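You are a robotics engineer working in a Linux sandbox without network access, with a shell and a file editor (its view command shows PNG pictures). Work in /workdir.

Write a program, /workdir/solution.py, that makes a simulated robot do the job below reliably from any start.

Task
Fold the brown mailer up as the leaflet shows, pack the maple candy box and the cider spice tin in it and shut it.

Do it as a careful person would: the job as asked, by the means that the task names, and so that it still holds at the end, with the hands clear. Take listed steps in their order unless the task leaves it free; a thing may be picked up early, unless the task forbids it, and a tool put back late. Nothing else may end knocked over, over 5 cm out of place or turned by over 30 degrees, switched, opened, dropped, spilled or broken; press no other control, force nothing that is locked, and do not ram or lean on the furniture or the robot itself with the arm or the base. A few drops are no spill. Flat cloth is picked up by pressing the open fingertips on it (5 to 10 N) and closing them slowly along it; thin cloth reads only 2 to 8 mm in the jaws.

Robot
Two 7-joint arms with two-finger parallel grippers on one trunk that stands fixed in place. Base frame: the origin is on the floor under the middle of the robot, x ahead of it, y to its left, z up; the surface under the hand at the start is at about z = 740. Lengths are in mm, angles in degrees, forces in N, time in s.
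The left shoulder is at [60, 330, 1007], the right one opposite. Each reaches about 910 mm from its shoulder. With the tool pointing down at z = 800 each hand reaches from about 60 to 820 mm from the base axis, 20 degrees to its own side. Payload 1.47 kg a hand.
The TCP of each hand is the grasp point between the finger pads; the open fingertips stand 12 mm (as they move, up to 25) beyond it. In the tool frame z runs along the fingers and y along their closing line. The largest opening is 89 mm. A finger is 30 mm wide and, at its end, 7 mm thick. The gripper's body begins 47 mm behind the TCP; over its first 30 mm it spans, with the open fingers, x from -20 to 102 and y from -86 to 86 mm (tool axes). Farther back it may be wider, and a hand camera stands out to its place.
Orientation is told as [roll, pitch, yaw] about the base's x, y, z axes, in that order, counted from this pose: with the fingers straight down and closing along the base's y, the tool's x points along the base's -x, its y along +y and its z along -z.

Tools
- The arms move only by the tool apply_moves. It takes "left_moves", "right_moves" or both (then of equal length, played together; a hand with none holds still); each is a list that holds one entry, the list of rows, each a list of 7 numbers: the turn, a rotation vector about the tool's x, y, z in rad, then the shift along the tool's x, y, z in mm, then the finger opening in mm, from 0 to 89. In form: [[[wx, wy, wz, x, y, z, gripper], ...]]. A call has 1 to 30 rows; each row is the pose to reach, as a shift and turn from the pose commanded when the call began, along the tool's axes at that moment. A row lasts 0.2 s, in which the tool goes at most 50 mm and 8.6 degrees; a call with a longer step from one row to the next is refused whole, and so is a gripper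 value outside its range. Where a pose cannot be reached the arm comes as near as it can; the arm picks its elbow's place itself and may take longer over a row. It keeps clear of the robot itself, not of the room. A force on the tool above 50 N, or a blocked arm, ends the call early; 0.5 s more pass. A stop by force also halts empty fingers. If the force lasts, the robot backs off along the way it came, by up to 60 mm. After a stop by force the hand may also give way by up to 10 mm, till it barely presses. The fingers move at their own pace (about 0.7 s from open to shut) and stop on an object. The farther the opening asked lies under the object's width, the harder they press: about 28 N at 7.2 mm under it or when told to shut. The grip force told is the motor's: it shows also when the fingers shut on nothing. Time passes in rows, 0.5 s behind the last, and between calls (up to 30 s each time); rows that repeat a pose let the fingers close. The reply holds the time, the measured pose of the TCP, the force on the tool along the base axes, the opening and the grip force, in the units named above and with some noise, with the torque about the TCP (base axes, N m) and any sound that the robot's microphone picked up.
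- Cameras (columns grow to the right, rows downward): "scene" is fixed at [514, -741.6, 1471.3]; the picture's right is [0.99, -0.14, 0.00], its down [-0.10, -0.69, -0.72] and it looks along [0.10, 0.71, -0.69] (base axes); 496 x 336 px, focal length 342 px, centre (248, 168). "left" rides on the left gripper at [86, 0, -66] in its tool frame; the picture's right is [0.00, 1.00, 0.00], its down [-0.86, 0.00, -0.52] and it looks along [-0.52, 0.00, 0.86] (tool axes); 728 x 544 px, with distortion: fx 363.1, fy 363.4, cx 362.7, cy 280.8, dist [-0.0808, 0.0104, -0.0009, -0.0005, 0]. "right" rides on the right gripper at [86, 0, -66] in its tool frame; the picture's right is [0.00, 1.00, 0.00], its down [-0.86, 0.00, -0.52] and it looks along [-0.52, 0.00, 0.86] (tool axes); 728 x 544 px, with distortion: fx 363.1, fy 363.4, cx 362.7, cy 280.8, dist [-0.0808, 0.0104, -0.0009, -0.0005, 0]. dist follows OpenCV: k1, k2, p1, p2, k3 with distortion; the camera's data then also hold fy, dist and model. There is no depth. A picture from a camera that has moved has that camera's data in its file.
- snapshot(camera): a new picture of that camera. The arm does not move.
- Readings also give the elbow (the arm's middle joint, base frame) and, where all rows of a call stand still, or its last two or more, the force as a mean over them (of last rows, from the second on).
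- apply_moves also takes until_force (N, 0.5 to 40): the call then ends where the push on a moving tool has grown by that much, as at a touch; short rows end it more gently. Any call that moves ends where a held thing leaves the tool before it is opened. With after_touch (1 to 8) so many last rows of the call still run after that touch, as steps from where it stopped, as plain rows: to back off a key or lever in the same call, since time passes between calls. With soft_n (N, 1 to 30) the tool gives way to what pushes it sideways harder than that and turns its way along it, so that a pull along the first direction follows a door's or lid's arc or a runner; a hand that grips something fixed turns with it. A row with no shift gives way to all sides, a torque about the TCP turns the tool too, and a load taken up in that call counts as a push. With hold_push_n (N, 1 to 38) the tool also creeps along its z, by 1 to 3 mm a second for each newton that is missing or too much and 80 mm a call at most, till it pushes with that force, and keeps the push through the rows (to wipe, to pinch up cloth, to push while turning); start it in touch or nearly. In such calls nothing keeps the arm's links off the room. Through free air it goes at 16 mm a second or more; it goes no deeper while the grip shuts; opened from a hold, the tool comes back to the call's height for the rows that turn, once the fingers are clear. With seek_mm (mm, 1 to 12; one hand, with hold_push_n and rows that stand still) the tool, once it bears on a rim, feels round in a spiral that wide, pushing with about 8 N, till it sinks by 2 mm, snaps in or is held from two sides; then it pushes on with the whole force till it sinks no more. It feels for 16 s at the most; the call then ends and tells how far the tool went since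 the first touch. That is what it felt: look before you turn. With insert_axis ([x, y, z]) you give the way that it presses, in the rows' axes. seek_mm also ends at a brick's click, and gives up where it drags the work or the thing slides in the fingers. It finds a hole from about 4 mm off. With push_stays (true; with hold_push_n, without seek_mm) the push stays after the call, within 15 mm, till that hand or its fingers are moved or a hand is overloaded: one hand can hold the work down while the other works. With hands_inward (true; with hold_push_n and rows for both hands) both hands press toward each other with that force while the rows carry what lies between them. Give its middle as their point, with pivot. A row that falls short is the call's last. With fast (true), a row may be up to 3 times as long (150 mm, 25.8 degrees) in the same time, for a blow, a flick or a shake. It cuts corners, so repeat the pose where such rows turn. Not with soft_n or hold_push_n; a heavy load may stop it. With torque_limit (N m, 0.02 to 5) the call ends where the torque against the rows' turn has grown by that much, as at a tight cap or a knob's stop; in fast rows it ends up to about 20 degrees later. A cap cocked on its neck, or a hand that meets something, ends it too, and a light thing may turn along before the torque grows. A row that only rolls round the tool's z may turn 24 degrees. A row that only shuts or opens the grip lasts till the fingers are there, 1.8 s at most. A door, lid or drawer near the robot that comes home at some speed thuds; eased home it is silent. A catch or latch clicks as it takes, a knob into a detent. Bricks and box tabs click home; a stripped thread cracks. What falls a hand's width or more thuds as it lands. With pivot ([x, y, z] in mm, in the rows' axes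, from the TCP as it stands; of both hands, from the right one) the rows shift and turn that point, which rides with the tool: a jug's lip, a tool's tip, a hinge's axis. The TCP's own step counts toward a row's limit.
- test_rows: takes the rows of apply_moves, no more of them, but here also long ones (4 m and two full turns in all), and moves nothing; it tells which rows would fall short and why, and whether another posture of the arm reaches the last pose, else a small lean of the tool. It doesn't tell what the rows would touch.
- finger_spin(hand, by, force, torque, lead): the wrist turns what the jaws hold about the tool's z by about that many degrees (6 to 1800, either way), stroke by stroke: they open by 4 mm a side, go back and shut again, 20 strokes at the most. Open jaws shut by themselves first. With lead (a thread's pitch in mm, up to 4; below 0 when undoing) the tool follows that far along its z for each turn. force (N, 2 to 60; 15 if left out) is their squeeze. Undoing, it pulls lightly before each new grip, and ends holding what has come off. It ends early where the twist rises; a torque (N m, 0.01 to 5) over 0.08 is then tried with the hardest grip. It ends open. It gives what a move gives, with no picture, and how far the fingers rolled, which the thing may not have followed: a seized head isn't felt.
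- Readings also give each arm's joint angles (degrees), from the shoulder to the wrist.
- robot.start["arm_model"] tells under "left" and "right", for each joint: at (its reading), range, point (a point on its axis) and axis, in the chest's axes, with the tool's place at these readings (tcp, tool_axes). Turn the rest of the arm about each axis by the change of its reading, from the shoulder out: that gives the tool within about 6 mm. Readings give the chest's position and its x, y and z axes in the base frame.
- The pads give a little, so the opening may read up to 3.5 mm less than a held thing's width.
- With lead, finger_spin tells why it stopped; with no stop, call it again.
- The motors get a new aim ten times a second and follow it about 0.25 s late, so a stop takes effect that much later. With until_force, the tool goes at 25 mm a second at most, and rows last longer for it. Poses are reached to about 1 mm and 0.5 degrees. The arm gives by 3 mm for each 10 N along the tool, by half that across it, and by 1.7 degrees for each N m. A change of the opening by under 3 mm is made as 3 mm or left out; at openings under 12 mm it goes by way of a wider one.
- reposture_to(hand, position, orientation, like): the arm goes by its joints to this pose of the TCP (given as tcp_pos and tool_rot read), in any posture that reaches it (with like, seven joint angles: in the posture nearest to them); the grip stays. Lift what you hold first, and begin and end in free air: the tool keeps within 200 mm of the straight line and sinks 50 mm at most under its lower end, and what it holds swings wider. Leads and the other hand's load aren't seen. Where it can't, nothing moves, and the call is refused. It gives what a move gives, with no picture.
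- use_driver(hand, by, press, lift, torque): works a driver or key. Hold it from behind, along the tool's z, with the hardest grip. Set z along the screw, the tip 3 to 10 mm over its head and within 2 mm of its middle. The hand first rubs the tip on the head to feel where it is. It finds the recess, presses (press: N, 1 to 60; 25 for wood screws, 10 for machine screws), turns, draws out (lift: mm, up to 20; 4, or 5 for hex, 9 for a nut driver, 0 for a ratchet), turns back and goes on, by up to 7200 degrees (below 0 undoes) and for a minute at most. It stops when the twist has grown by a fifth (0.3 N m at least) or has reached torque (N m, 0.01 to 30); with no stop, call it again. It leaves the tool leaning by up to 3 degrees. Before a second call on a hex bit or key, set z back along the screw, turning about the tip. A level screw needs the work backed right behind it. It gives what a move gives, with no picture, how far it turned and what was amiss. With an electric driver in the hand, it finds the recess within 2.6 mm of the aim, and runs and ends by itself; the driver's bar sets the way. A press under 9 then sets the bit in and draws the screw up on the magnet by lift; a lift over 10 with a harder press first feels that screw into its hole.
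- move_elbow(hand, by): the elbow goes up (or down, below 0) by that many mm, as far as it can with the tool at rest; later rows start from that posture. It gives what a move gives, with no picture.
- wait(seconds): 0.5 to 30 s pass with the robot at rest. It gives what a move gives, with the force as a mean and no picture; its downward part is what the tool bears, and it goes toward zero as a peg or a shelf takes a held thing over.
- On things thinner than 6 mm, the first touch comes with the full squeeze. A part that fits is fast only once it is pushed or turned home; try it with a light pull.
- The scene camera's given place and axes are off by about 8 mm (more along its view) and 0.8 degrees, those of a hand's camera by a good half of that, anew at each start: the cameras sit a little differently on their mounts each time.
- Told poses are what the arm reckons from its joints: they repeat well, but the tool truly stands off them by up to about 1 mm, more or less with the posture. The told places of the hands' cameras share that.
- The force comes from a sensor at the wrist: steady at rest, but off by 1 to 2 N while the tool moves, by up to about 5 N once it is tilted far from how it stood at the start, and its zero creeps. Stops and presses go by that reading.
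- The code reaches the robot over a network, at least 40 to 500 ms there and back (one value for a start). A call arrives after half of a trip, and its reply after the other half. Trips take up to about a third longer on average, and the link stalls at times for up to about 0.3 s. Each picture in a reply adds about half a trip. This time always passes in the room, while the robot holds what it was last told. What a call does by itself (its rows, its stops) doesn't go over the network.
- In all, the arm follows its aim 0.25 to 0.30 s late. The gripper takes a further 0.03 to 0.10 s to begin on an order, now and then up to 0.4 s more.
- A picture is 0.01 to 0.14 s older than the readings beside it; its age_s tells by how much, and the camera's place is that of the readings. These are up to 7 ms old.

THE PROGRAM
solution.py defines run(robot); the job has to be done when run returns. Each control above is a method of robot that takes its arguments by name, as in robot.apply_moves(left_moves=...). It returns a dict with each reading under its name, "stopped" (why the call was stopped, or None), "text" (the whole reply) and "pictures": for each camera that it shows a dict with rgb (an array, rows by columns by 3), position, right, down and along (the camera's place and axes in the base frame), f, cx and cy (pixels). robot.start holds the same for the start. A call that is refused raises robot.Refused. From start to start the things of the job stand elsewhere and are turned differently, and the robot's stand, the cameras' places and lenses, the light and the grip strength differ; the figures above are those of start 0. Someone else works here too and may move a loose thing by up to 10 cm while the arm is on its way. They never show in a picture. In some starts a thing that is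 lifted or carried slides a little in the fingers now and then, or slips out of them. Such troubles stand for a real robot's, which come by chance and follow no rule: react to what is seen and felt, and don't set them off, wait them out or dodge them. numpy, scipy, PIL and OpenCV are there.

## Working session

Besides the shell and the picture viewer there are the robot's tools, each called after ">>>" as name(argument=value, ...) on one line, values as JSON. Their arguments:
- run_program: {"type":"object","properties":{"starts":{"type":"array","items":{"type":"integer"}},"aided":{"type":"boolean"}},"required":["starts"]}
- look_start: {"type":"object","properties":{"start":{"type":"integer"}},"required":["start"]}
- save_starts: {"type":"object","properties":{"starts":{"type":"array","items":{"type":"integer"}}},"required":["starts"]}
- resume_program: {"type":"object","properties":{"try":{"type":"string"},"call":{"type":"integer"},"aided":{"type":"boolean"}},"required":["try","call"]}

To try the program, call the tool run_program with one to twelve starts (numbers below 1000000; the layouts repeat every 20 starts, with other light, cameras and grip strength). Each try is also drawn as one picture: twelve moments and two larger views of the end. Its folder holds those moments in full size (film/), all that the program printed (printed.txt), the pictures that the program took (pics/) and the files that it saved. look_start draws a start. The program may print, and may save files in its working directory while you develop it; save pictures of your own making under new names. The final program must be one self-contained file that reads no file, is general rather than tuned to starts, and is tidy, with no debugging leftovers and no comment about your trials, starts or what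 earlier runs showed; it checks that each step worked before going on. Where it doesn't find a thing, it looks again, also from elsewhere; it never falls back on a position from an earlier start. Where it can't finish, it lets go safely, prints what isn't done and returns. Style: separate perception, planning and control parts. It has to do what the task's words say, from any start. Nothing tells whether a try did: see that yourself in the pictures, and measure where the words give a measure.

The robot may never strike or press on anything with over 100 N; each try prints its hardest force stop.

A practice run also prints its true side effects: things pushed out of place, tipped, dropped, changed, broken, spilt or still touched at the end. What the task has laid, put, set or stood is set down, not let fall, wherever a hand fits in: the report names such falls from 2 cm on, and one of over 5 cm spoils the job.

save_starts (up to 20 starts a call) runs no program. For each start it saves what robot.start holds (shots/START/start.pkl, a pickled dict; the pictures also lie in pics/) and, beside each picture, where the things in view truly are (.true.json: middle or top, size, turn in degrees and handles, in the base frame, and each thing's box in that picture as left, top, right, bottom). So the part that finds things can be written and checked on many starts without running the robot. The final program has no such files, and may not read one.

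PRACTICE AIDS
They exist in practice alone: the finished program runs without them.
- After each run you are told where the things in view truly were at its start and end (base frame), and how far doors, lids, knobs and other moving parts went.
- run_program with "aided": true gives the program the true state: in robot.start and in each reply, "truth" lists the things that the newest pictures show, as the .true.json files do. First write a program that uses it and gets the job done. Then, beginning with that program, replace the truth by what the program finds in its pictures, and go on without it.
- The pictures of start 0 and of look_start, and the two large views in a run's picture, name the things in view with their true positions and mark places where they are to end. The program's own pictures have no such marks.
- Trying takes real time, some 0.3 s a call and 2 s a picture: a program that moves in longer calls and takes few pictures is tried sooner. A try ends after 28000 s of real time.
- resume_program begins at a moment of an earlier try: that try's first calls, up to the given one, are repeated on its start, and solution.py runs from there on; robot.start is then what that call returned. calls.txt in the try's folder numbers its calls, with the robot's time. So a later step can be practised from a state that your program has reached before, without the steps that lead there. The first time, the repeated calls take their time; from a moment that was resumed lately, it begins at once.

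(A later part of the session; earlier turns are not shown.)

```bash
cd /workdir; cat dev/stages.py; cat dev/lid.py
```

```text
from lib import *
EDGE=440
def stage_slide(b,F0,F1,su=(1,1)):
    H=(('left',1),('right',-1)); Rs={h:rpy(0,0,s*90) for h,s in H}
    def at(F,k,out,w,sp=40):
        h,s=H[k]; return F.tip(su[k]*(55.5+7+out),s*(145+15+1+out),w,Rs[h],0,sp)
    for k,(h,s) in enumerate(H): repost(b,h,at(F0,k,12,170))
    b.go2([at(F0,0,12,10)],[at(F0,1,12,10)])
    w=[]
    for k,(h,s) in enumerate(H):
        b.go(h,at(F0,k,12,-6,5),until_force=4); w.append(F0.where(b,h)[2]); rep(b,F0,h,'table')
    w=[x-1.5 for x in w]
    n=int(max(np.linalg.norm(F1.C-F0.C)/12,abs(F1.yaw-F0.yaw)/3))+1
    Fs=[Frame(*(F0.C+(F1.C-F0.C)*i/n)[:2],F0.yaw+(F1.yaw-F0.yaw)*i/n) for i in range(n+1)]
    b.go2(*[[at(F0,k,12,w[k])]+[at(F,k,0,w[k],20) for F in Fs] for k in (0,1)]); rep2(b,F1,'slid')
    b.go2(*[[at(F1,k,6,w[k]),at(F1,k,6,120)] for k in (0,1)])
def aim(yaw,slope,x=(0,0,1)):
    """tool pointing along azimuth yaw (0=+u, 90=+v), slope degrees below level"""
    return tool((cd(yaw)*cd(slope),sd(yaw)*cd(slope),-sd(slope)),x)
TIP=np.array([(x,y,z) for x in(-15,15) for y,z in((-7,0),(7,0),(-12,-6),(12,-6))],float)
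def against(F,c,n,R,sp=None):
    """closed finger whose extreme tip corner along n stands at c (box frame)"""
    Q=TIP@R.T; k=(Q@n).max(); Q=Q[Q@n>k-1.5].mean(0)
    return F.tip(*(V(*c)-Q),R,0,sp)
def back_pusher(F,phi,rho,yaw,slope,v=-70,sp=None):
    n=V(-sd(phi),0,cd(phi)); c=V(54+rho*cd(phi),v,1.5+rho*sd(phi))-1.5*n
    a=max(phi,90); return against(F,c,n,aim(yaw,slope,(sd(a),0,-cd(a))),sp)
RH=rot(Y,-42)@rpy(0,0,0)
def lean_holder(F,u,w,v=25,sp=40): return F.tip(u+15*cd(42),v,w+15*sd(42),RH,89,sp)
def stage_back(b,F):
    ue=F.inv(V(EDGE,F.C[1],740))[0]; print('edge u',ue)
    p=back_pusher(F,15,190,90,25,-170)
    repost(b,'right',(p[0]+[-60,-30,150],p[1]))
    repost(b,'left',lean_holder(F,-100,130))
    b.go2([lean_holder(F,-100,90),lean_holder(F,-100,8)],[(p[0]+[0,0,60],None,0),p])
    dz=(100+ue)*math.tan(math.radians(14))
    b.go('left',lean_holder(F,-100,3,sp=5),lean_holder(F,-98,3-dz,sp=3)); b.tr('seesaw'); b.snap('right')
    b.go('right',back_pusher(F,15,190,90,25,-66,30)); rep2(b,F,'under')
def stage_back2(b,F):
    b.go('left',lean_holder(F,-100,5,sp=5),lean_holder(F,-100,30),lean_holder(F,-16,30),lean_holder(F,-16,6,sp=10),lean_holder(F,-16,2,sp=3))
    holdv(b,'left',25); rep2(b,F,'hold'); b.tr()
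    for seg in ([(22,190,91,22),(30,190,93,18),(40,190,95,15),(50,190,97,15),(60,190,100,15),(70,190,103,15),(80,190,106,15),(88,190,108,15)],[(88,120,108,17),(90,70,108,20),(92,46,108,23),(105,46,106,24),(120,46,106,27),(130,46,106,30)],[(141,46,106,32)]):
        b.go('right',*[back_pusher(F,*a,sp=25) for a in seg]); rep2(b,F,seg[-1]); b.tr()
        chk(b,F,dict(BW=seg[-1][0],LID=min(0,118-seg[-1][0])),seg[-1][0])
    b.take(b.r.wait(seconds=10)); b.tr()
    b.go('right',*[back_pusher(F,a,r,108,s) for a,r,s in ((120,48,27),(100,50,22),(80,54,21),(60,64,21))],back_pusher(F,55,75,108,21,-170)); b.tr('free')
SG={'left':1,'right':-1}; OT={'left':'right','right':'left'}
def holder(F,h,u,v,w,g,sp=40): return F.tip(u,v,w,rpy(0,0,0),g,sp)
def put_holder(b,F,h,u,v,g,N=25):
    b.go(h,holder(F,h,u,v,80,g),holder(F,h,u,v,8,g),holder(F,h,u,v,2,g,3)); holdv(b,h,N)
RF=rot(Y,-35)@rpy(0,0,0)
def front_pusher(F,phi,rho=46,v=55,sp=20):
    n=V(sd(phi),0,cd(phi)); return against(F,V(-54-rho*cd(phi),v,1.5+rho*sd(phi))-1.5*n,n,RF,sp)
def stage_front(b,F):
    release(b,'left'); b.go('left',lean_holder(F,-60,60),against(F,(-125,55,30),Z,RF))
    p=back_pusher(F,55,75,108,17,-170); b.go('right',(p[0]+[0,-20,110],None,None))
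    repost(b,'right',holder(F,'right',0,-120,170,80))
    b.go('right',holder(F,'right',20,-40,100,80)); put_holder(b,F,'right',20,-40,80); chk(b,F,dict(BW=79,LID=-9),'hold')
    b.go('left',against(F,(-122,55,-22),Z,RF),against(F,(-100,55,-22),Z,RF))
    for seg in ((0,15,30,45,60,75,90,105,120,130),(141,)):
        b.go('left',*[front_pusher(F,a) for a in seg]); rep2(b,F,seg[-1]); b.tr(); chk(b,F,dict(BW=79,LID=-9,FW=seg[-1]),seg[-1])
    b.take(b.r.wait(seconds=10)); b.tr()
    b.go('left',*[front_pusher(F,a,48) for a in (120,100,80,60)]); b.tr('free')
import model
def ear_pusher(F,h,back,phi,e,r=36,hh=36,out=0,sp=20):
    s=SG[h]; k=('L' if s>0 else 'R')+('BE' if back else 'FE'); R,t=model.poses({'BW':phi,'FW':phi,k:e})[k]
    c=R@V((54+hh)*(1 if back else -1),s*(95+r),-out)+t
    RE=aim(-s*90,27,(1,0,0)); n=R[:,2]*[1,1,0]; Q=TIP@RE.T; k=(Q@n).max(); Q=Q[Q@n>k-1.5].mean(0); Q[2]=0
    return F.tip(*(c-Q),RE,0,sp)
def stage_ears(b,F,h,emax=158,T=6):
    s=SG[h]; c='L' if s>0 else 'R'; RE=aim(-s*90,27,(1,0,0))
    for back in (1,0):
        phi=A(b,'BW' if back else 'FW') if not isfake(b) else 79
        k=c+('BE' if back else 'FE'); base=dict(BW=79,FW=79,LID=-9); base.update({} if back else {c+'BE':90})
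        p=ear_pusher(F,h,back,phi,0,out=12); side=F.R@V(0,s,0)
        if back: repost(b,h,(p[0]+side*70+[0,0,130],p[1]))
        else: b.go(h,(p[0]+side*60+[0,0,10],p[1],0))
        b.go(h,(p[0]+side*45+[0,0,10],p[1],0),p); chk(b,F,base,k+'0')
        for seg in ((0,20,40,60,80,100,120,140),(emax,)):
            b.go(h,*[ear_pusher(F,h,back,phi,e) for e in seg]); rep2(b,F,seg[-1]); b.tr(); chk(b,F,{**base,k:seg[-1]},seg[-1])
        b.take(b.r.wait(seconds=T))
        b.go(h,*[ear_pusher(F,h,back,phi,e,r) for e,r in ((140,40),(120,42),(100,42),(80,42),(60,50))],F.tip(0,s*175,45,RE,0)); b.tr('free')

def side_point(th,al,rho=42):
    d=lambda a:V(cd(a),sd(a)); a=th+2*al
    P=V(98,1.5)+59*d(th)+7*d(th+al)+rho*d(a); n=V(-sd(a),cd(a)); return P-1.5*n,n
def side_R(s,roll,pitch): return tool((math.tan(math.radians(pitch)),-s*math.tan(math.radians(roll)),-1),(1,0,0))
def side_pusher(F,h,th,al,u,roll,pitch,g=0,rho=42,sp=20):
    """inner finger of the hand against the inner wall's outer face"""
    s=SG[h]; (cs,cw),(ns,nw)=side_point(th,al,rho); R=side_R(s,roll,pitch); n=V(0,s*ns,nw)
    T=np.array([(x,s*(g/2+y),z) for x in(-15,15) for y,z in((0,0),(7,0),(12,-6))],float)@R.T
    k=(T@n).max(); Q=T[T@n>k-1.0].mean(0)
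    return F.tip(*(V(u,s*cs,cw)-Q),R,g,sp)
def side_ang(c,th,al): return {c+'O':th,c+'T':al,c+'I':al}
def stage_side(b,F,h,base):
    s=SG[h]; c='L' if s>0 else 'R'
    ue=F.inv(V(EDGE,F.p(0,s*215,0)[1],740))[0]; u0=ue-19; R=side_R(s,36,0)
    p=against(F,(u0,s*232,-15),Z,R)
    b.go(h,(p[0]+[0,0,70],p[1],0),p,against(F,(u0,s*211,-15),Z,R))
    for seg in ([(0,0,u0,36,0),(12,3,u0,36,0),(24,5,u0+10,36,5),(36,6,-25,36,10),(48,6,-12,35,15),(60,6,0,30,20)],[(75,6,0,22,22),(84,6,0,15,22),(90,6,0,10,22)],[(90,15,0,5,22),(90,25,0,0,22),(90,35,0,0,22),(90,45,0,0,22)]):
        b.go(h,*[side_pusher(F,h,*a) for a in seg]); rep2(b,F,seg[-1]); b.tr(); chk(b,F,{**base,**side_ang(c,*seg[-1][:2])},seg[-1])
    b.snap(h)
def stage_side2(b,F,h,base):
    s=SG[h]; c='L' if s>0 else 'R'
    for al,sb in ((45,107),(52,106),(60,104),(68,102),(75,101),(82,100.5),(87,100),(90,100)):
        g=sb-side_point(90,al)[0][0]
        b.go(h,side_pusher(F,h,90,al,0,0,22,g,sp=8),(None,None,None)); rep2(b,F,(al,round(g))); b.tr(); chk(b,F,{**base,**side_ang(c,90,al)},al)
def swap(b,F,h,u,v,g):
    o=OT[h]; s=SG[h]; release(b,o)
    b.go2(*[[(b.cmd[k][0]+[0,0,110],None,None)]+([holder(F,k,-20,-s*230,150,0)] if k==o else []) for k in ('left','right')])
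    repost(b,h,holder(F,h,0,s*120,170,g)); b.go(h,holder(F,h,u,v,100,g)); put_holder(b,F,h,u,v,g)

def wall_pusher(F,back,phi,v,rho=44,sp=25):
    s=1 if back else -1; n=V(-s*sd(phi),0,cd(phi)); c=V(s*(54+rho*cd(phi)),v,1.5+rho*sd(phi))-1.5*n
    return against(F,c,n,aim(-90-s*16,32,(1,0,0)),sp)
def stage_raise(b,F):
    base=dict(BW=70,FW=70,LFE=88,LBE=88)
    for back in (1,0):
        b.go('left',wall_pusher(F,back,55,160),wall_pusher(F,back,55,78)); chk(b,F,base,'in')
        b.go('left',*[wall_pusher(F,back,a,76,sp=12) for a in (70,82,91)]); rep2(b,F,'raise'); b.tr(); chk(b,F,{**base,'BW' if back else 'FW':92},'up')
        b.go('left',*[wall_pusher(F,back,a,76,sp=10) for a in (82,70,55)],wall_pusher(F,back,55,165)); b.tr('free')
def stage_pinch(b,F):
    R=rpy(0,-4,0); base=dict(BW=76,FW=78,LFE=88,LBE=88)
    p=b.cmd['left'][0]; b.go('left',(p+[0,30,110],None,None))
    repost(b,'left',F.tip(0,150,170,R,0))
    b.go('left',F.tip(0,98,80,R,40),F.tip(1,98,23,R,40,20)); chk(b,F,base,'over'); b.snap('left')
    b.go('left',F.tip(1,95,23,R,0),(None,None,None),(None,None,None),(None,None,None)); rep(b,F,'left','pinched'); b.tr()
    b.go('left',F.tip(0,95,3,R,0,4)); rep(b,F,'left','down'); b.tr()
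    holdv(b,'left',20); rep2(b,F,'hold'); b.tr(); chk(b,F,{**base,'BW':90,'FW':90},'held'); b.snap('left')
def stage_ears2(b,F,h,phi,base,emax=158):
    s=SG[h]; c='L' if s>0 else 'R'; RE=aim(-s*90,27,(1,0,0)); base=dict(base)
    for back in (1,0):
        k=c+('BE' if back else 'FE')
        p=ear_pusher(F,h,back,phi,0,out=12); side=F.R@V(0,s,0)
        if back: repost(b,h,(p[0]+side*70+[0,0,130],p[1]))
        else: b.go(h,(p[0]+side*60+[0,0,10],p[1],0))
        b.go(h,(p[0]+side*45+[0,0,10],p[1],0),p); chk(b,F,base,k+'0')
        b.go(h,*[ear_pusher(F,h,back,phi,e) for e in (0,20,40,60,80,100,120,140,emax,emax,emax,emax)]); rep2(b,F,k); b.tr(); chk(b,F,{**base,k:emax},emax)
        b.go(h,*[ear_pusher(F,h,back,phi,e,r) for e,r in ((140,40),(120,42),(100,42),(80,42),(60,50))],F.tip(0,s*175,45,RE,0)); b.tr('free'); base[k]=85
def side_R(s,lean,yaw,pitch=0): return rot(X,-s*lean)@rot(Y,-pitch)@rpy(0,0,s*yaw)
def side_pusher(F,h,th,al,u,lean,yaw,g=0,rho=42,sp=20):
    """inner finger of the hand against the inner wall's outer face"""
    s=SG[h]; (cs,cw),(ns,nw)=side_point(th,al,rho); R=side_R(s,lean,yaw,4+lean/40*5); n=V(0,s*ns,nw)
    T=np.array([(x,-s*g/2+y,z) for x in(-15,15) for y,z in (((0,0),(-7*s,0),(-12*s,-6)) if g else ((7,0),(-7,0),(12,-6),(-12,-6)))],float)@R.T
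    k=(T@n).max(); Q=T[T@n>k-1.0].mean(0); Q[0]=0
    return F.tip(*(V(u,s*cs,cw)-Q),R,g,sp)
def stage_side(b,F,h,base):
    s=SG[h]; c='L' if s>0 else 'R'
    ue=F.inv(V(EDGE,F.p(0,s*215,0)[1],740))[0]; u0=ue-14; R=side_R(s,40,90,9); print('ue',ue)
    p=against(F,(u0,s*234,-8),Z,R)
    b.go(h,(b.cmd[h][0]+[0,0,110],None,None)); repost(b,h,(p[0]+[0,0,150],p[1]))
    b.go(h,(p[0]+[0,0,70],p[1],0),p,against(F,(u0,s*208,-8),Z,R)); rep(b,F,h,'under')
    for seg in ([(0,0,u0,40,90),(12,3,u0,40,90),(24,5,u0+12,40,90),(36,6,-22,40,90),(48,6,-12,38,90),(60,6,-8,32,90)],[(75,6,-8,22,90),(84,6,-8,14,90),(88,6,-8,8,90)],[(88,6,-8,5,60),(88,6,-8,3,30),(88,6,-8,0,0)],[(90,15,-6,0,0),(90,25,-6,0,0),(90,35,-6,0,0),(90,45,-6,0,0)]):
        b.go(h,*[side_pusher(F,h,*a) for a in seg]); rep2(b,F,seg[-1]); b.tr(); chk(b,F,{**base,**side_ang(c,*seg[-1][:2])},seg[-1])
def stage_side2(b,F,h,base):
    s=SG[h]; c='L' if s>0 else 'R'
    for al,sb in ((45,107),(52,106),(60,104),(68,102),(75,101),(82,100.5),(87,100),(90,100)):
        g=sb-side_point(90,al)[0][0]
        b.go(h,side_pusher(F,h,90,al,-4,0,0,g,sp=8),(None,None,None)); rep(b,F,h,(al,round(g))); b.tr(); chk(b,F,{**base,**side_ang(c,90,al)},al)
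    b.go(h,(None,None,0),(None,None,None),(None,None,None)); rep(b,F,h,'shut'); b.tr()
def stage_right(b,F):
    base=dict(BW=90,FW=90,LFE=90,LBE=90)
    release(b,'right'); b.go('right',(b.cmd['right'][0]+[0,0,110],None,None),holder(F,'right',-20,-230,150,0))
    stage_ears2(b,F,'right',90,base); base.update(RFE=90,RBE=90)
    stage_side(b,F,'right',base); stage_side2(b,F,'right',base)

def stage_raise(b,F,h='right'):
    s=SG[h]; R=rpy(0,0,0); base=dict(BW=66,FW=70,LFE=88,LBE=88,RFE=88,RBE=88); v=s*62
    b.go(h,(b.cmd[h][0]+[0,0,110],None,None)); repost(b,h,F.tip(-20,s*190,260,R,0))
    b.go(h,F.tip(185,s*120,260,R,0),F.tip(185,v,230,R,0),F.tip(185,v,172,R,0)); chk(b,F,base,'behind')
    b.go(h,F.tip(72,v,185,R,0,20)); rep2(b,F,'raise'); b.tr(); chk(b,F,{**base,'BW':86},'pushed')
    b.go(h,F.tip(135,v,185,R,0,15),F.tip(135,v,240,R,0),F.tip(-40,v-s*0,240,R,0),F.tip(-105,v,130,R,0),F.tip(-105,v,42,R,0)); b.tr('free'); chk(b,F,{**base,'BW':75},'front')
    b.go(h,F.tip(-70,v,42,R,0,10)); rep2(b,F,'raise'); b.tr()
    b.go(h,F.tip(-95,v,42,R,0,8),F.tip(-95,v,100,R,0)); b.tr('free')
def stage_side(b,F,h,base):
    s=SG[h]; c='L' if s>0 else 'R'
    ue=F.inv(V(EDGE,F.p(0,s*215,0)[1],740))[0]; u0=ue-15; R=side_R(s,40,99,9); print('ue',ue)
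    p=against(F,(u0,s*234,-8),Z,R)
    b.go(h,F.tip(-30,s*170,130,rpy(0,0,s*45),0)); repost(b,h,(p[0]+[0,0,130],p[1]))
    b.go(h,(p[0]+[0,0,70],p[1],0),p,against(F,(u0,s*208,-8),Z,R)); rep(b,F,h,'under')
    for seg in ([(0,0,u0,40,99),(12,3,u0,40,99),(24,5,u0+8,40,95),(36,6,-28,40,90),(48,6,-18,38,90),(60,6,-12,32,90)],[(75,6,-10,22,90),(84,6,-10,14,85),(88,6,-10,8,70),(88,6,-10,5,50),(88,6,-10,3,25),(88,6,-10,0,0)],[(90,15,-6,0,0),(90,25,-6,0,0),(90,35,-6,0,0),(90,45,-6,0,0)]):
        b.go(h,*[side_pusher(F,h,*a) for a in seg]); rep2(b,F,seg[-1]); b.tr(); chk(b,F,{**base,**side_ang(c,*seg[-1][:2])},seg[-1])
ROLL=((45,107),(52,106),(60,104),(68,102),(75,101),(82,100.5),(87,100),(90,100))
def stage_roll(b,F,h,base,steps):
    s=SG[h]; c='L' if s>0 else 'R'
    for al,sb in steps:
        g=sb-side_point(90,al)[0][0]
        b.go(h,side_pusher(F,h,90,al,-4,0,0,g,sp=8),(None,None,None)); rep(b,F,h,(al,round(g))); b.tr(); chk(b,F,{**base,**side_ang(c,90,al)},al)
def stage_pinch(b,F):
    R=rpy(0,-4,0); release(b,'left')
    b.go('left',F.tip(0,64,72,R,0),F.tip(1,96,72,R,40),F.tip(1,96,18,R,40,20)); b.snap('left'); rep2(b,F,'over'); b.tr()
    b.go('left',F.tip(1,95,18,R,0),(None,None,None),(None,None,None),(None,None,None)); rep(b,F,'left','pinched'); b.tr()
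    b.go('left',F.tip(0,95,2,R,0,4)); rep(b,F,'left','down'); b.tr()
    holdv(b,'left',25); rep2(b,F,'hold'); b.tr(); b.snap('left')
def stage_right(b,F):
    base=dict(BW=75,FW=79,LFE=90,LBE=90,RFE=90,RBE=90)
    stage_raise(b,F); stage_side(b,F,'right',base); stage_roll(b,F,'right',base,ROLL[:2])
    stage_pinch(b,F); base.update(BW=90,FW=90); b.snap('right')
    stage_roll(b,F,'right',base,ROLL[2:])
    b.go('right',(None,None,0),(None,None,None),(None,None,None)); rep(b,F,'right','shut'); b.tr()

ROLL=((45,116),(52,116),(60,114),(62,104),(68,102),(75,101),(79,100.5),(82,100.5),(85,100),(87,100),(90,100))
def stage_up(b,F,h,base,pinch=True):
    s=SG[h]; c='L' if s>0 else 'R'
    if pinch:
        b.go(h,*[side_pusher(F,h,*a) for a in [(75,6,-10,25,90),(84,6,-10,20,90),(90,6,-10,16,90)]],*[(None,None,None)]*8); b.tr('crease')
        b.go(h,*[side_pusher(F,h,*a) for a in [(75,4,-8,22,90),(60,2,-6,28,90),(42,0,-4,32,90)]]); b.tr('rest')
        stage_pinch(b,F); base.update(BW=90,FW=90)
    for seg in ([(60,4,-4,28,90),(75,6,-4,22,90),(84,6,-6,14,85),(88,6,-8,8,70),(88,6,-8,5,50),(88,6,-8,3,25),(88,6,-8,0,0)],[(89,15,-6,0,0),(89,25,-6,0,0),(89,35,-6,0,0),(89,45,-6,0,0)]):
        b.go(h,*[side_pusher(F,h,*a) for a in seg]); rep2(b,F,seg[-1]); b.tr(); chk(b,F,{**base,**side_ang(c,*seg[-1][:2])},seg[-1])
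    stage_roll(b,F,h,base,ROLL)
    b.go(h,(None,None,0),(None,None,None),(None,None,None)); rep(b,F,h,'shut'); b.tr()

def stage_roll2(b,F,h,base):
    s=SG[h]; c='L' if s>0 else 'R'; R=side_R(s,0,0,4); P=[]
    for al,rho,sb in ((45,42,116),(52,42,116),(60,42,114),(62,43,104),(68,47,102),(74,51,101)):
        P.append(side_pusher(F,h,90,al,-4,0,0,sb-side_point(90,al,rho)[0][0],rho,sp=6))
    b.go(h,*P[:3]); rep(b,F,h,'straddle'); b.tr()
    b.go(h,*P[3:]); rep(b,F,h,'steep'); b.tr()
    W=lambda g,z,sp=2: F.tip(-4,s*(99.7-g/2),z,R,g,sp)
    b.go(h,W(32,9),W(22,9),W(16,9),W(9,9),(None,None,0),(None,None,None),(None,None,None),(None,None,None)); rep(b,F,h,'shut'); b.tr()
    b.go(h,(None,None,26),(None,None,None)); sync(b,h); b.tr('open')
def stage_seat(b,F,h):
    s=SG[h]; R=side_R(s,0,0,4)
    b.go(h,F.tip(-4,s*95,75,R,26),F.tip(-4,s*95,75,R,0),(None,None,None))
    b.go(h,F.tip(-4,s*95,62,R,0,3)); holdv(b,h,22); rep(b,F,h,'seat'); b.tr(); release(b,h); b.tr('free')
def stage_lift(b,F,h,base):
    s=SG[h]; c='L' if s>0 else 'R'
    ue=F.inv(V(EDGE,F.p(0,s*215,0)[1],740))[0]; u0=ue-15; R=side_R(s,40,99,9); print('ue',ue)
    p=against(F,(u0,s*234,-8),Z,R)
    b.go(h,F.tip(-30,s*170,130,rpy(0,0,s*45),0)); repost(b,h,(p[0]+[0,0,130],p[1]))
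    b.go(h,(p[0]+[0,0,70],p[1],0),p,against(F,(u0,s*208,-8),Z,R)); rep(b,F,h,'under')
    seg=[(0,0,u0,40,99),(12,3,u0,40,99),(24,5,u0+8,40,95),(36,6,-28,40,90),(48,6,-18,38,90),(60,6,-12,32,90)]
    b.go(h,*[side_pusher(F,h,*a) for a in seg]); rep2(b,F,seg[-1]); b.tr()
def stage_over(b,F,h,base):
    for seg in ([(60,4,-8,28,90),(75,6,-6,22,90),(84,6,-6,14,85),(88,6,-8,8,70),(88,6,-8,5,50),(88,6,-8,3,25),(88,6,-8,0,0)],[(89,15,-6,0,0),(89,25,-6,0,0),(89,35,-6,0,0),(89,45,-6,0,0)]):
        b.go(h,*[side_pusher(F,h,*a) for a in seg]); rep2(b,F,seg[-1]); b.tr()
from stages import *
BOX=dict(BW=90,FW=90,LFE=90,LBE=90,RFE=90,RBE=90,LO=90,LT=90,LI=90,RO=90,RT=90,RI=90)
R0H=rpy(0,-4,0); N=(None,None,None)
def stage_move(b,F,G):
    b.go('left',F.tip(-4,95,90,R0H,30),F.tip(-4,94.5,30,R0H,30,20),(None,None,0),N,N,N)
    b.go('left',G.tip(-4,94.5,30.5,R0H,0,12),N,(None,None,30),N,G.tip(-4,95,110,R0H,30),G.tip(-20,190,170,R0H,30))
def floor_hold(b,F,h,v):
    b.go(h,F.tip(-4,v,130,R0H,0),F.tip(-4,v,8,R0H,0),F.tip(-4,v,2,R0H,0,3)); holdv(b,h,25)
def floor_leave(b,F,h,v):
    release(b,h); b.go(h,F.tip(-4,v,130,R0H,0),F.tip(-30,SG[h]*200,180,R0H,0))
def wing_pusher(F,h,e,g=None,r=37,sp=15,back=56.5):
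    s=SG[h]; R=side_R(s,70,90); n=V(-cd(e),-s*sd(e),0)
    c=V(54-r*sd(e),s*(87.5+r*cd(e)),122)-1.5*n
    g=min(62,back-c[0]) if g is None else g
    T=np.array([(x,y,z) for x in(-15,15) for y,z in ((0,0),(7,0),(12,-6))],float); T[:,1]=(T[:,1]+g/2)*(-np.sign(R[0,1])); T=T@R.T
    k=(T@n).max(); Q=T[T@n>k-1.0].mean(0); Q[2]=10
    return F.tip(*(c-Q),R,g,sp)
def stage_wing(b,F,h,base,emax=163):
    s=SG[h]; k='LW' if s>0 else 'RW'; p=wing_pusher(F,h,-25,62); side=F.R@V(0,s,0)
    repost(b,h,(p[0]+side*70+[0,0,60],p[1]))
    b.go(h,(p[0]+side*40,p[1],62),p); chk(b,F,base,'behind')
    b.go(h,*[wing_pusher(F,h,e,62) for e in (0,20,40,60,80,95)]); rep2(b,F,95); b.tr(); chk(b,F,{**base,k:95},95)
    b.go(h,*[wing_pusher(F,h,e,back=k_) for e,k_ in ((105,64),(120,58),(135,56.5),(150,56),(emax,55.5))],N,N); rep(b,F,h,'pinch'); b.tr(); chk(b,F,{**base,k:emax},emax)
    b.take(b.r.wait(seconds=7)); b.tr()
    b.go(h,*[wing_pusher(F,h,e,back=66,r=r) for e,r in ((150,37),(130,38),(110,39))],wing_pusher(F,h,90,62,r=40),wing_pusher(F,h,70,62,r=46),F.tip(20,s*190,150,p[1],62)); b.tr('free'); base[k]=95
def flap_grip(F,lam,t,g,v=-45,d=14,sp=15):
    H=V(54+104*sd(lam),v,60.5+104*cd(lam)); u=V(-sd(t),0,cd(t))
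    return F.tip(*(H+d*u),rot(Y,-t)@rpy(0,0,90),g,sp)
def stage_flap(b,F,base):
    h='right'; repost(b,h,flap_grip(F,0,0,0,v=-130,d=110))
    b.go(h,flap_grip(F,0,0,60,d=75,sp=40),flap_grip(F,0,0,60,sp=25),flap_grip(F,0,0,0),N,N,N); rep(b,F,h,'flap'); chk(b,F,base,'grip')
    b.go(h,*[flap_grip(F,l,l*17/95,0) for l in (10,20,30,40,50,60,70,80,88,95)]); rep2(b,F,'back'); b.tr(); chk(b,F,{**base,'LID':-95,'TF':112},'back')
    b.take(b.r.wait(seconds=6))
    b.go(h,*[flap_grip(F,l,l*17/95,0) for l in (85,75,65,55)],flap_grip(F,55,10,40),N,flap_grip(F,55,10,40,d=100,sp=25)); b.tr('free'); base.update(LID=-55,TF=65)
def stage_pack(b,G,h,name,zb,base):
    t=b.truth[name]; c=V(*t['centre']); s=SG[h]; W=min(t['size'][:2])
    long=t['yaw']+(0 if t['size'][0]>t['size'][1] else 90); yaw=s*90+(long-s*90+90)%180-90
    R=rpy(0,0,yaw); T=Frame(c[0],c[1],0); print(name,c,t['size'],t['yaw'],yaw)
    repost(b,h,T.tip(0,0,150,R,W))
    p=T.tip(0,0,6,R,W); b.go(h,(p[0]+[0,0,60],R,80),(p[0],R,80,20),(None,None,W-8),N,N,N); rep(b,T,h,'grip')
    b.carrying=1; R2=rpy(0,0,s*90); g=W-8; dz=reach_of(W)-reach_of(g)
    up=lambda wp:(wp[0],wp[1],g)+tuple(wp[3:])
    b.go(h,up(T.tip(0,0,90,R,W,20)),up(G.tip(1,0,90,R2,W,30)))
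    b.go(h,up(G.tip(1,0,30,R2,W,15)),up(G.tip(1,0,max(17,zb+6),R2,W,4))); rep(b,G,h,'down'); b.carrying=0
    b.go(h,(None,None,W+5),N,N); chk(b,G,base,'put'); b.go(h,G.tip(1,0,120,R2,W+5,20)); b.snap(h); print(b.truth[name]['centre'],b.truth[name]['yaw'])
    b.go(h,G.tip(-20,s*220,200,R2,0))

def stage_pack(b,G,h,name,zb,base):
    s=SG[h]
    def where():
        t=b.truth[name]; long=t['yaw']+(0 if t['size'][0]>t['size'][1] else 90)
        return Frame(*t['centre'][:2],0),rpy(0,0,s*90+(long-s*90+90)%180-90),min(t['size'][:2])
    T,R,W=where(); repost(b,h,T.tip(0,0,150,R,W)); b.go(h,(None,None,84)); b.snap(h); T,R,W=where()
    b.go(h,(T.tip(0,0,35,R,W)[0],R,84)); b.snap(h); T,R,W=where()
    p=T.tip(0,0,6,R,W); b.go(h,(p[0],R,84,20),(None,None,W-8),N,N,N); rep(b,T,h,'grip')
    b.carrying=1; R2=rpy(0,0,s*90); g=W-8
    up=lambda wp:(wp[0],wp[1],g)+tuple(wp[3:])
    b.go(h,up(T.tip(0,0,140,R,W,25)),up(G.tip(-15,s*130,140,R2,W,35)),up(G.tip(1,0,135,R2,W,30))); b.snap(h)
    b.go(h,up(G.tip(1,0,35,R2,W,15)),up(G.tip(1,0,max(17,zb+6),R2,W,4))); rep(b,G,h,'down'); b.carrying=0
    b.go(h,(None,None,W+5),N,N); chk(b,G,base,'put'); b.go(h,G.tip(1,0,140,R2,W+5,20)); b.snap(h); print(b.truth[name]['centre'],b.truth[name]['yaw'])
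    b.go(h,G.tip(-20,s*220,200,R2,0))
def lid_pt(psi,s): return V(54-(104-s)*cd(psi)+1.5*sd(psi),0,60.5+(104-s)*sd(psi)+1.5*cd(psi))
def flap_pt(psi,f,r): a=psi-f; return V(54-104*cd(psi)-r*cd(a)+1.5*sd(a),0,60.5+104*sd(psi)+r*sd(a)+1.5*cd(a))
def close_R(t): return rot(Y,t)@rpy(0,0,90)
def lid_push(F,psi,s,t,g,v=-25,sp=20):
    R=close_R(t); al=90-psi+t; P=lid_pt(psi,s)+V(0,v,0)
    P=P+R[:,1]*(s*sd(min(al,0)))+V(sd(psi),0,cd(psi))*7*max(0,-cd(al))
    return F.tip(*(P+R[:,1]*g/2),R,g,sp)
def corner_grip(F,psi,f,s=40,r=32,v=-25,sp=8):
    a,c=lid_pt(psi,s),flap_pt(psi,f,r); d=c-a
    return F.tip(*((a+c)/2+V(0,v,0)),close_R(math.degrees(math.atan2(d[2],-d[0]))),np.linalg.norm(d),sp)
RSH=rot(Y,-12)@rot(X,-9)@rpy(0,0,-90)
def side_hold(b,F):
    repost(b,'left',F.tip(-10,150,170,RSH,0))
    b.go('left',F.tip(-28,109,100,RSH,0),F.tip(-28,108,67,RSH,0,15),F.tip(-28,108,61,RSH,0,3)); holdv(b,'left',22)
def stage_close(b,F,base):
    h='right'; L=lambda psi,f=64:{**base,'LID':90-psi,'TF':f}
    p=lid_push(F,145,11,12,85,-40); p=(p[0]+[12,0,0],)+p[1:]; repost(b,h,(p[0]+[-40,-60,110],close_R(0)))
    b.go(h,(p[0]+[0,0,75],close_R(3),85),p); chk(b,F,L(145),'behind')
    for seg in ([(145,11,12,85,-40),(130,14,12,85,-35),(115,22,14,85,-30),(100,30,16,85,-25),(90,35,18,85)],[(75,40,24,85),(60,40,30,85)]):
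        b.go(h,*[lid_push(F,*a) for a in seg]); rep2(b,F,seg[-1]); b.tr(); chk(b,F,L(seg[-1][0]),seg[-1])
    b.snap(h)
    for seg in ([(58,64),(50,76),(44,90),(38,104),(35,116)],[(30,116),(24,114)]):
        b.go(h,*[corner_grip(F,*a) for a in seg]); rep2(b,F,seg[-1]); b.tr(); chk(b,F,L(*seg[-1]),seg[-1]); b.snap(h)
    for seg in ([(23,40,-10,62),(21,38,5,70)],[(14,34,12,70),(7,30,12,70),(0,28,12,70)]):
        b.go(h,*[lid_push(F,*a,sp=6) for a in seg]); rep2(b,F,seg[-1]); b.tr(); chk(b,F,L(seg[-1][0],90+seg[-1][0]*.5),seg[-1])
    b.snap(h); b.take(b.r.wait(seconds=5))
    up(b,h,50,v=6); b.tr('free'); b.go(h,F.tip(-35,-25,110,close_R(0),0),N,N,F.tip(-35,-25,66,close_R(0),0,10)); b.tr('above')
    b.go(h,F.tip(-35,-25,54,close_R(0),0,2),until_force=12); rep2(b,F,'press'); b.tr()
    b.go(h,F.tip(-35,-25,130,close_R(0),0,10)); b.tr('free'); b.snap(h)
def stage_close2(b,F,base):
    h='right'; L=lambda psi,f=64:{**base,'LID':90-psi,'TF':f}
    for seg in ([(35,116,40,26),(28,116,40,26),(23,113,40,26),(19,109,40,26)],):
        b.go(h,*[corner_grip(F,*a) for a in seg]); rep2(b,F,seg[-1]); b.tr(); chk(b,F,L(*seg[-1][:2]),seg[-1]); b.snap(h)
    for seg in ([(18,40,-22,46),(16,40,-8,50),(13,38,6,52)],[(7,36,12,52),(0,34,12,52)],[(-3,34,12,52)]):
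        b.go(h,*[lid_push(F,*a,sp=4) for a in seg]); rep2(b,F,seg[-1]); b.tr(); chk(b,F,L(seg[-1][0],90+seg[-1][0]*.5),seg[-1])
    b.snap(h); b.take(b.r.wait(seconds=5))
    up(b,h,40,v=4); b.tr('free'); b.snap(h); b.go(h,F.tip(-35,-25,110,close_R(0),0),N,N,F.tip(-35,-25,68,close_R(0),0,10)); b.tr('above')
    b.go(h,F.tip(-35,-25,54,close_R(0),0,2),until_force=12); rep2(b,F,'press'); b.tr()
    b.go(h,F.tip(-35,-25,130,close_R(0),0,10)); b.tr('free'); b.snap(h)
```

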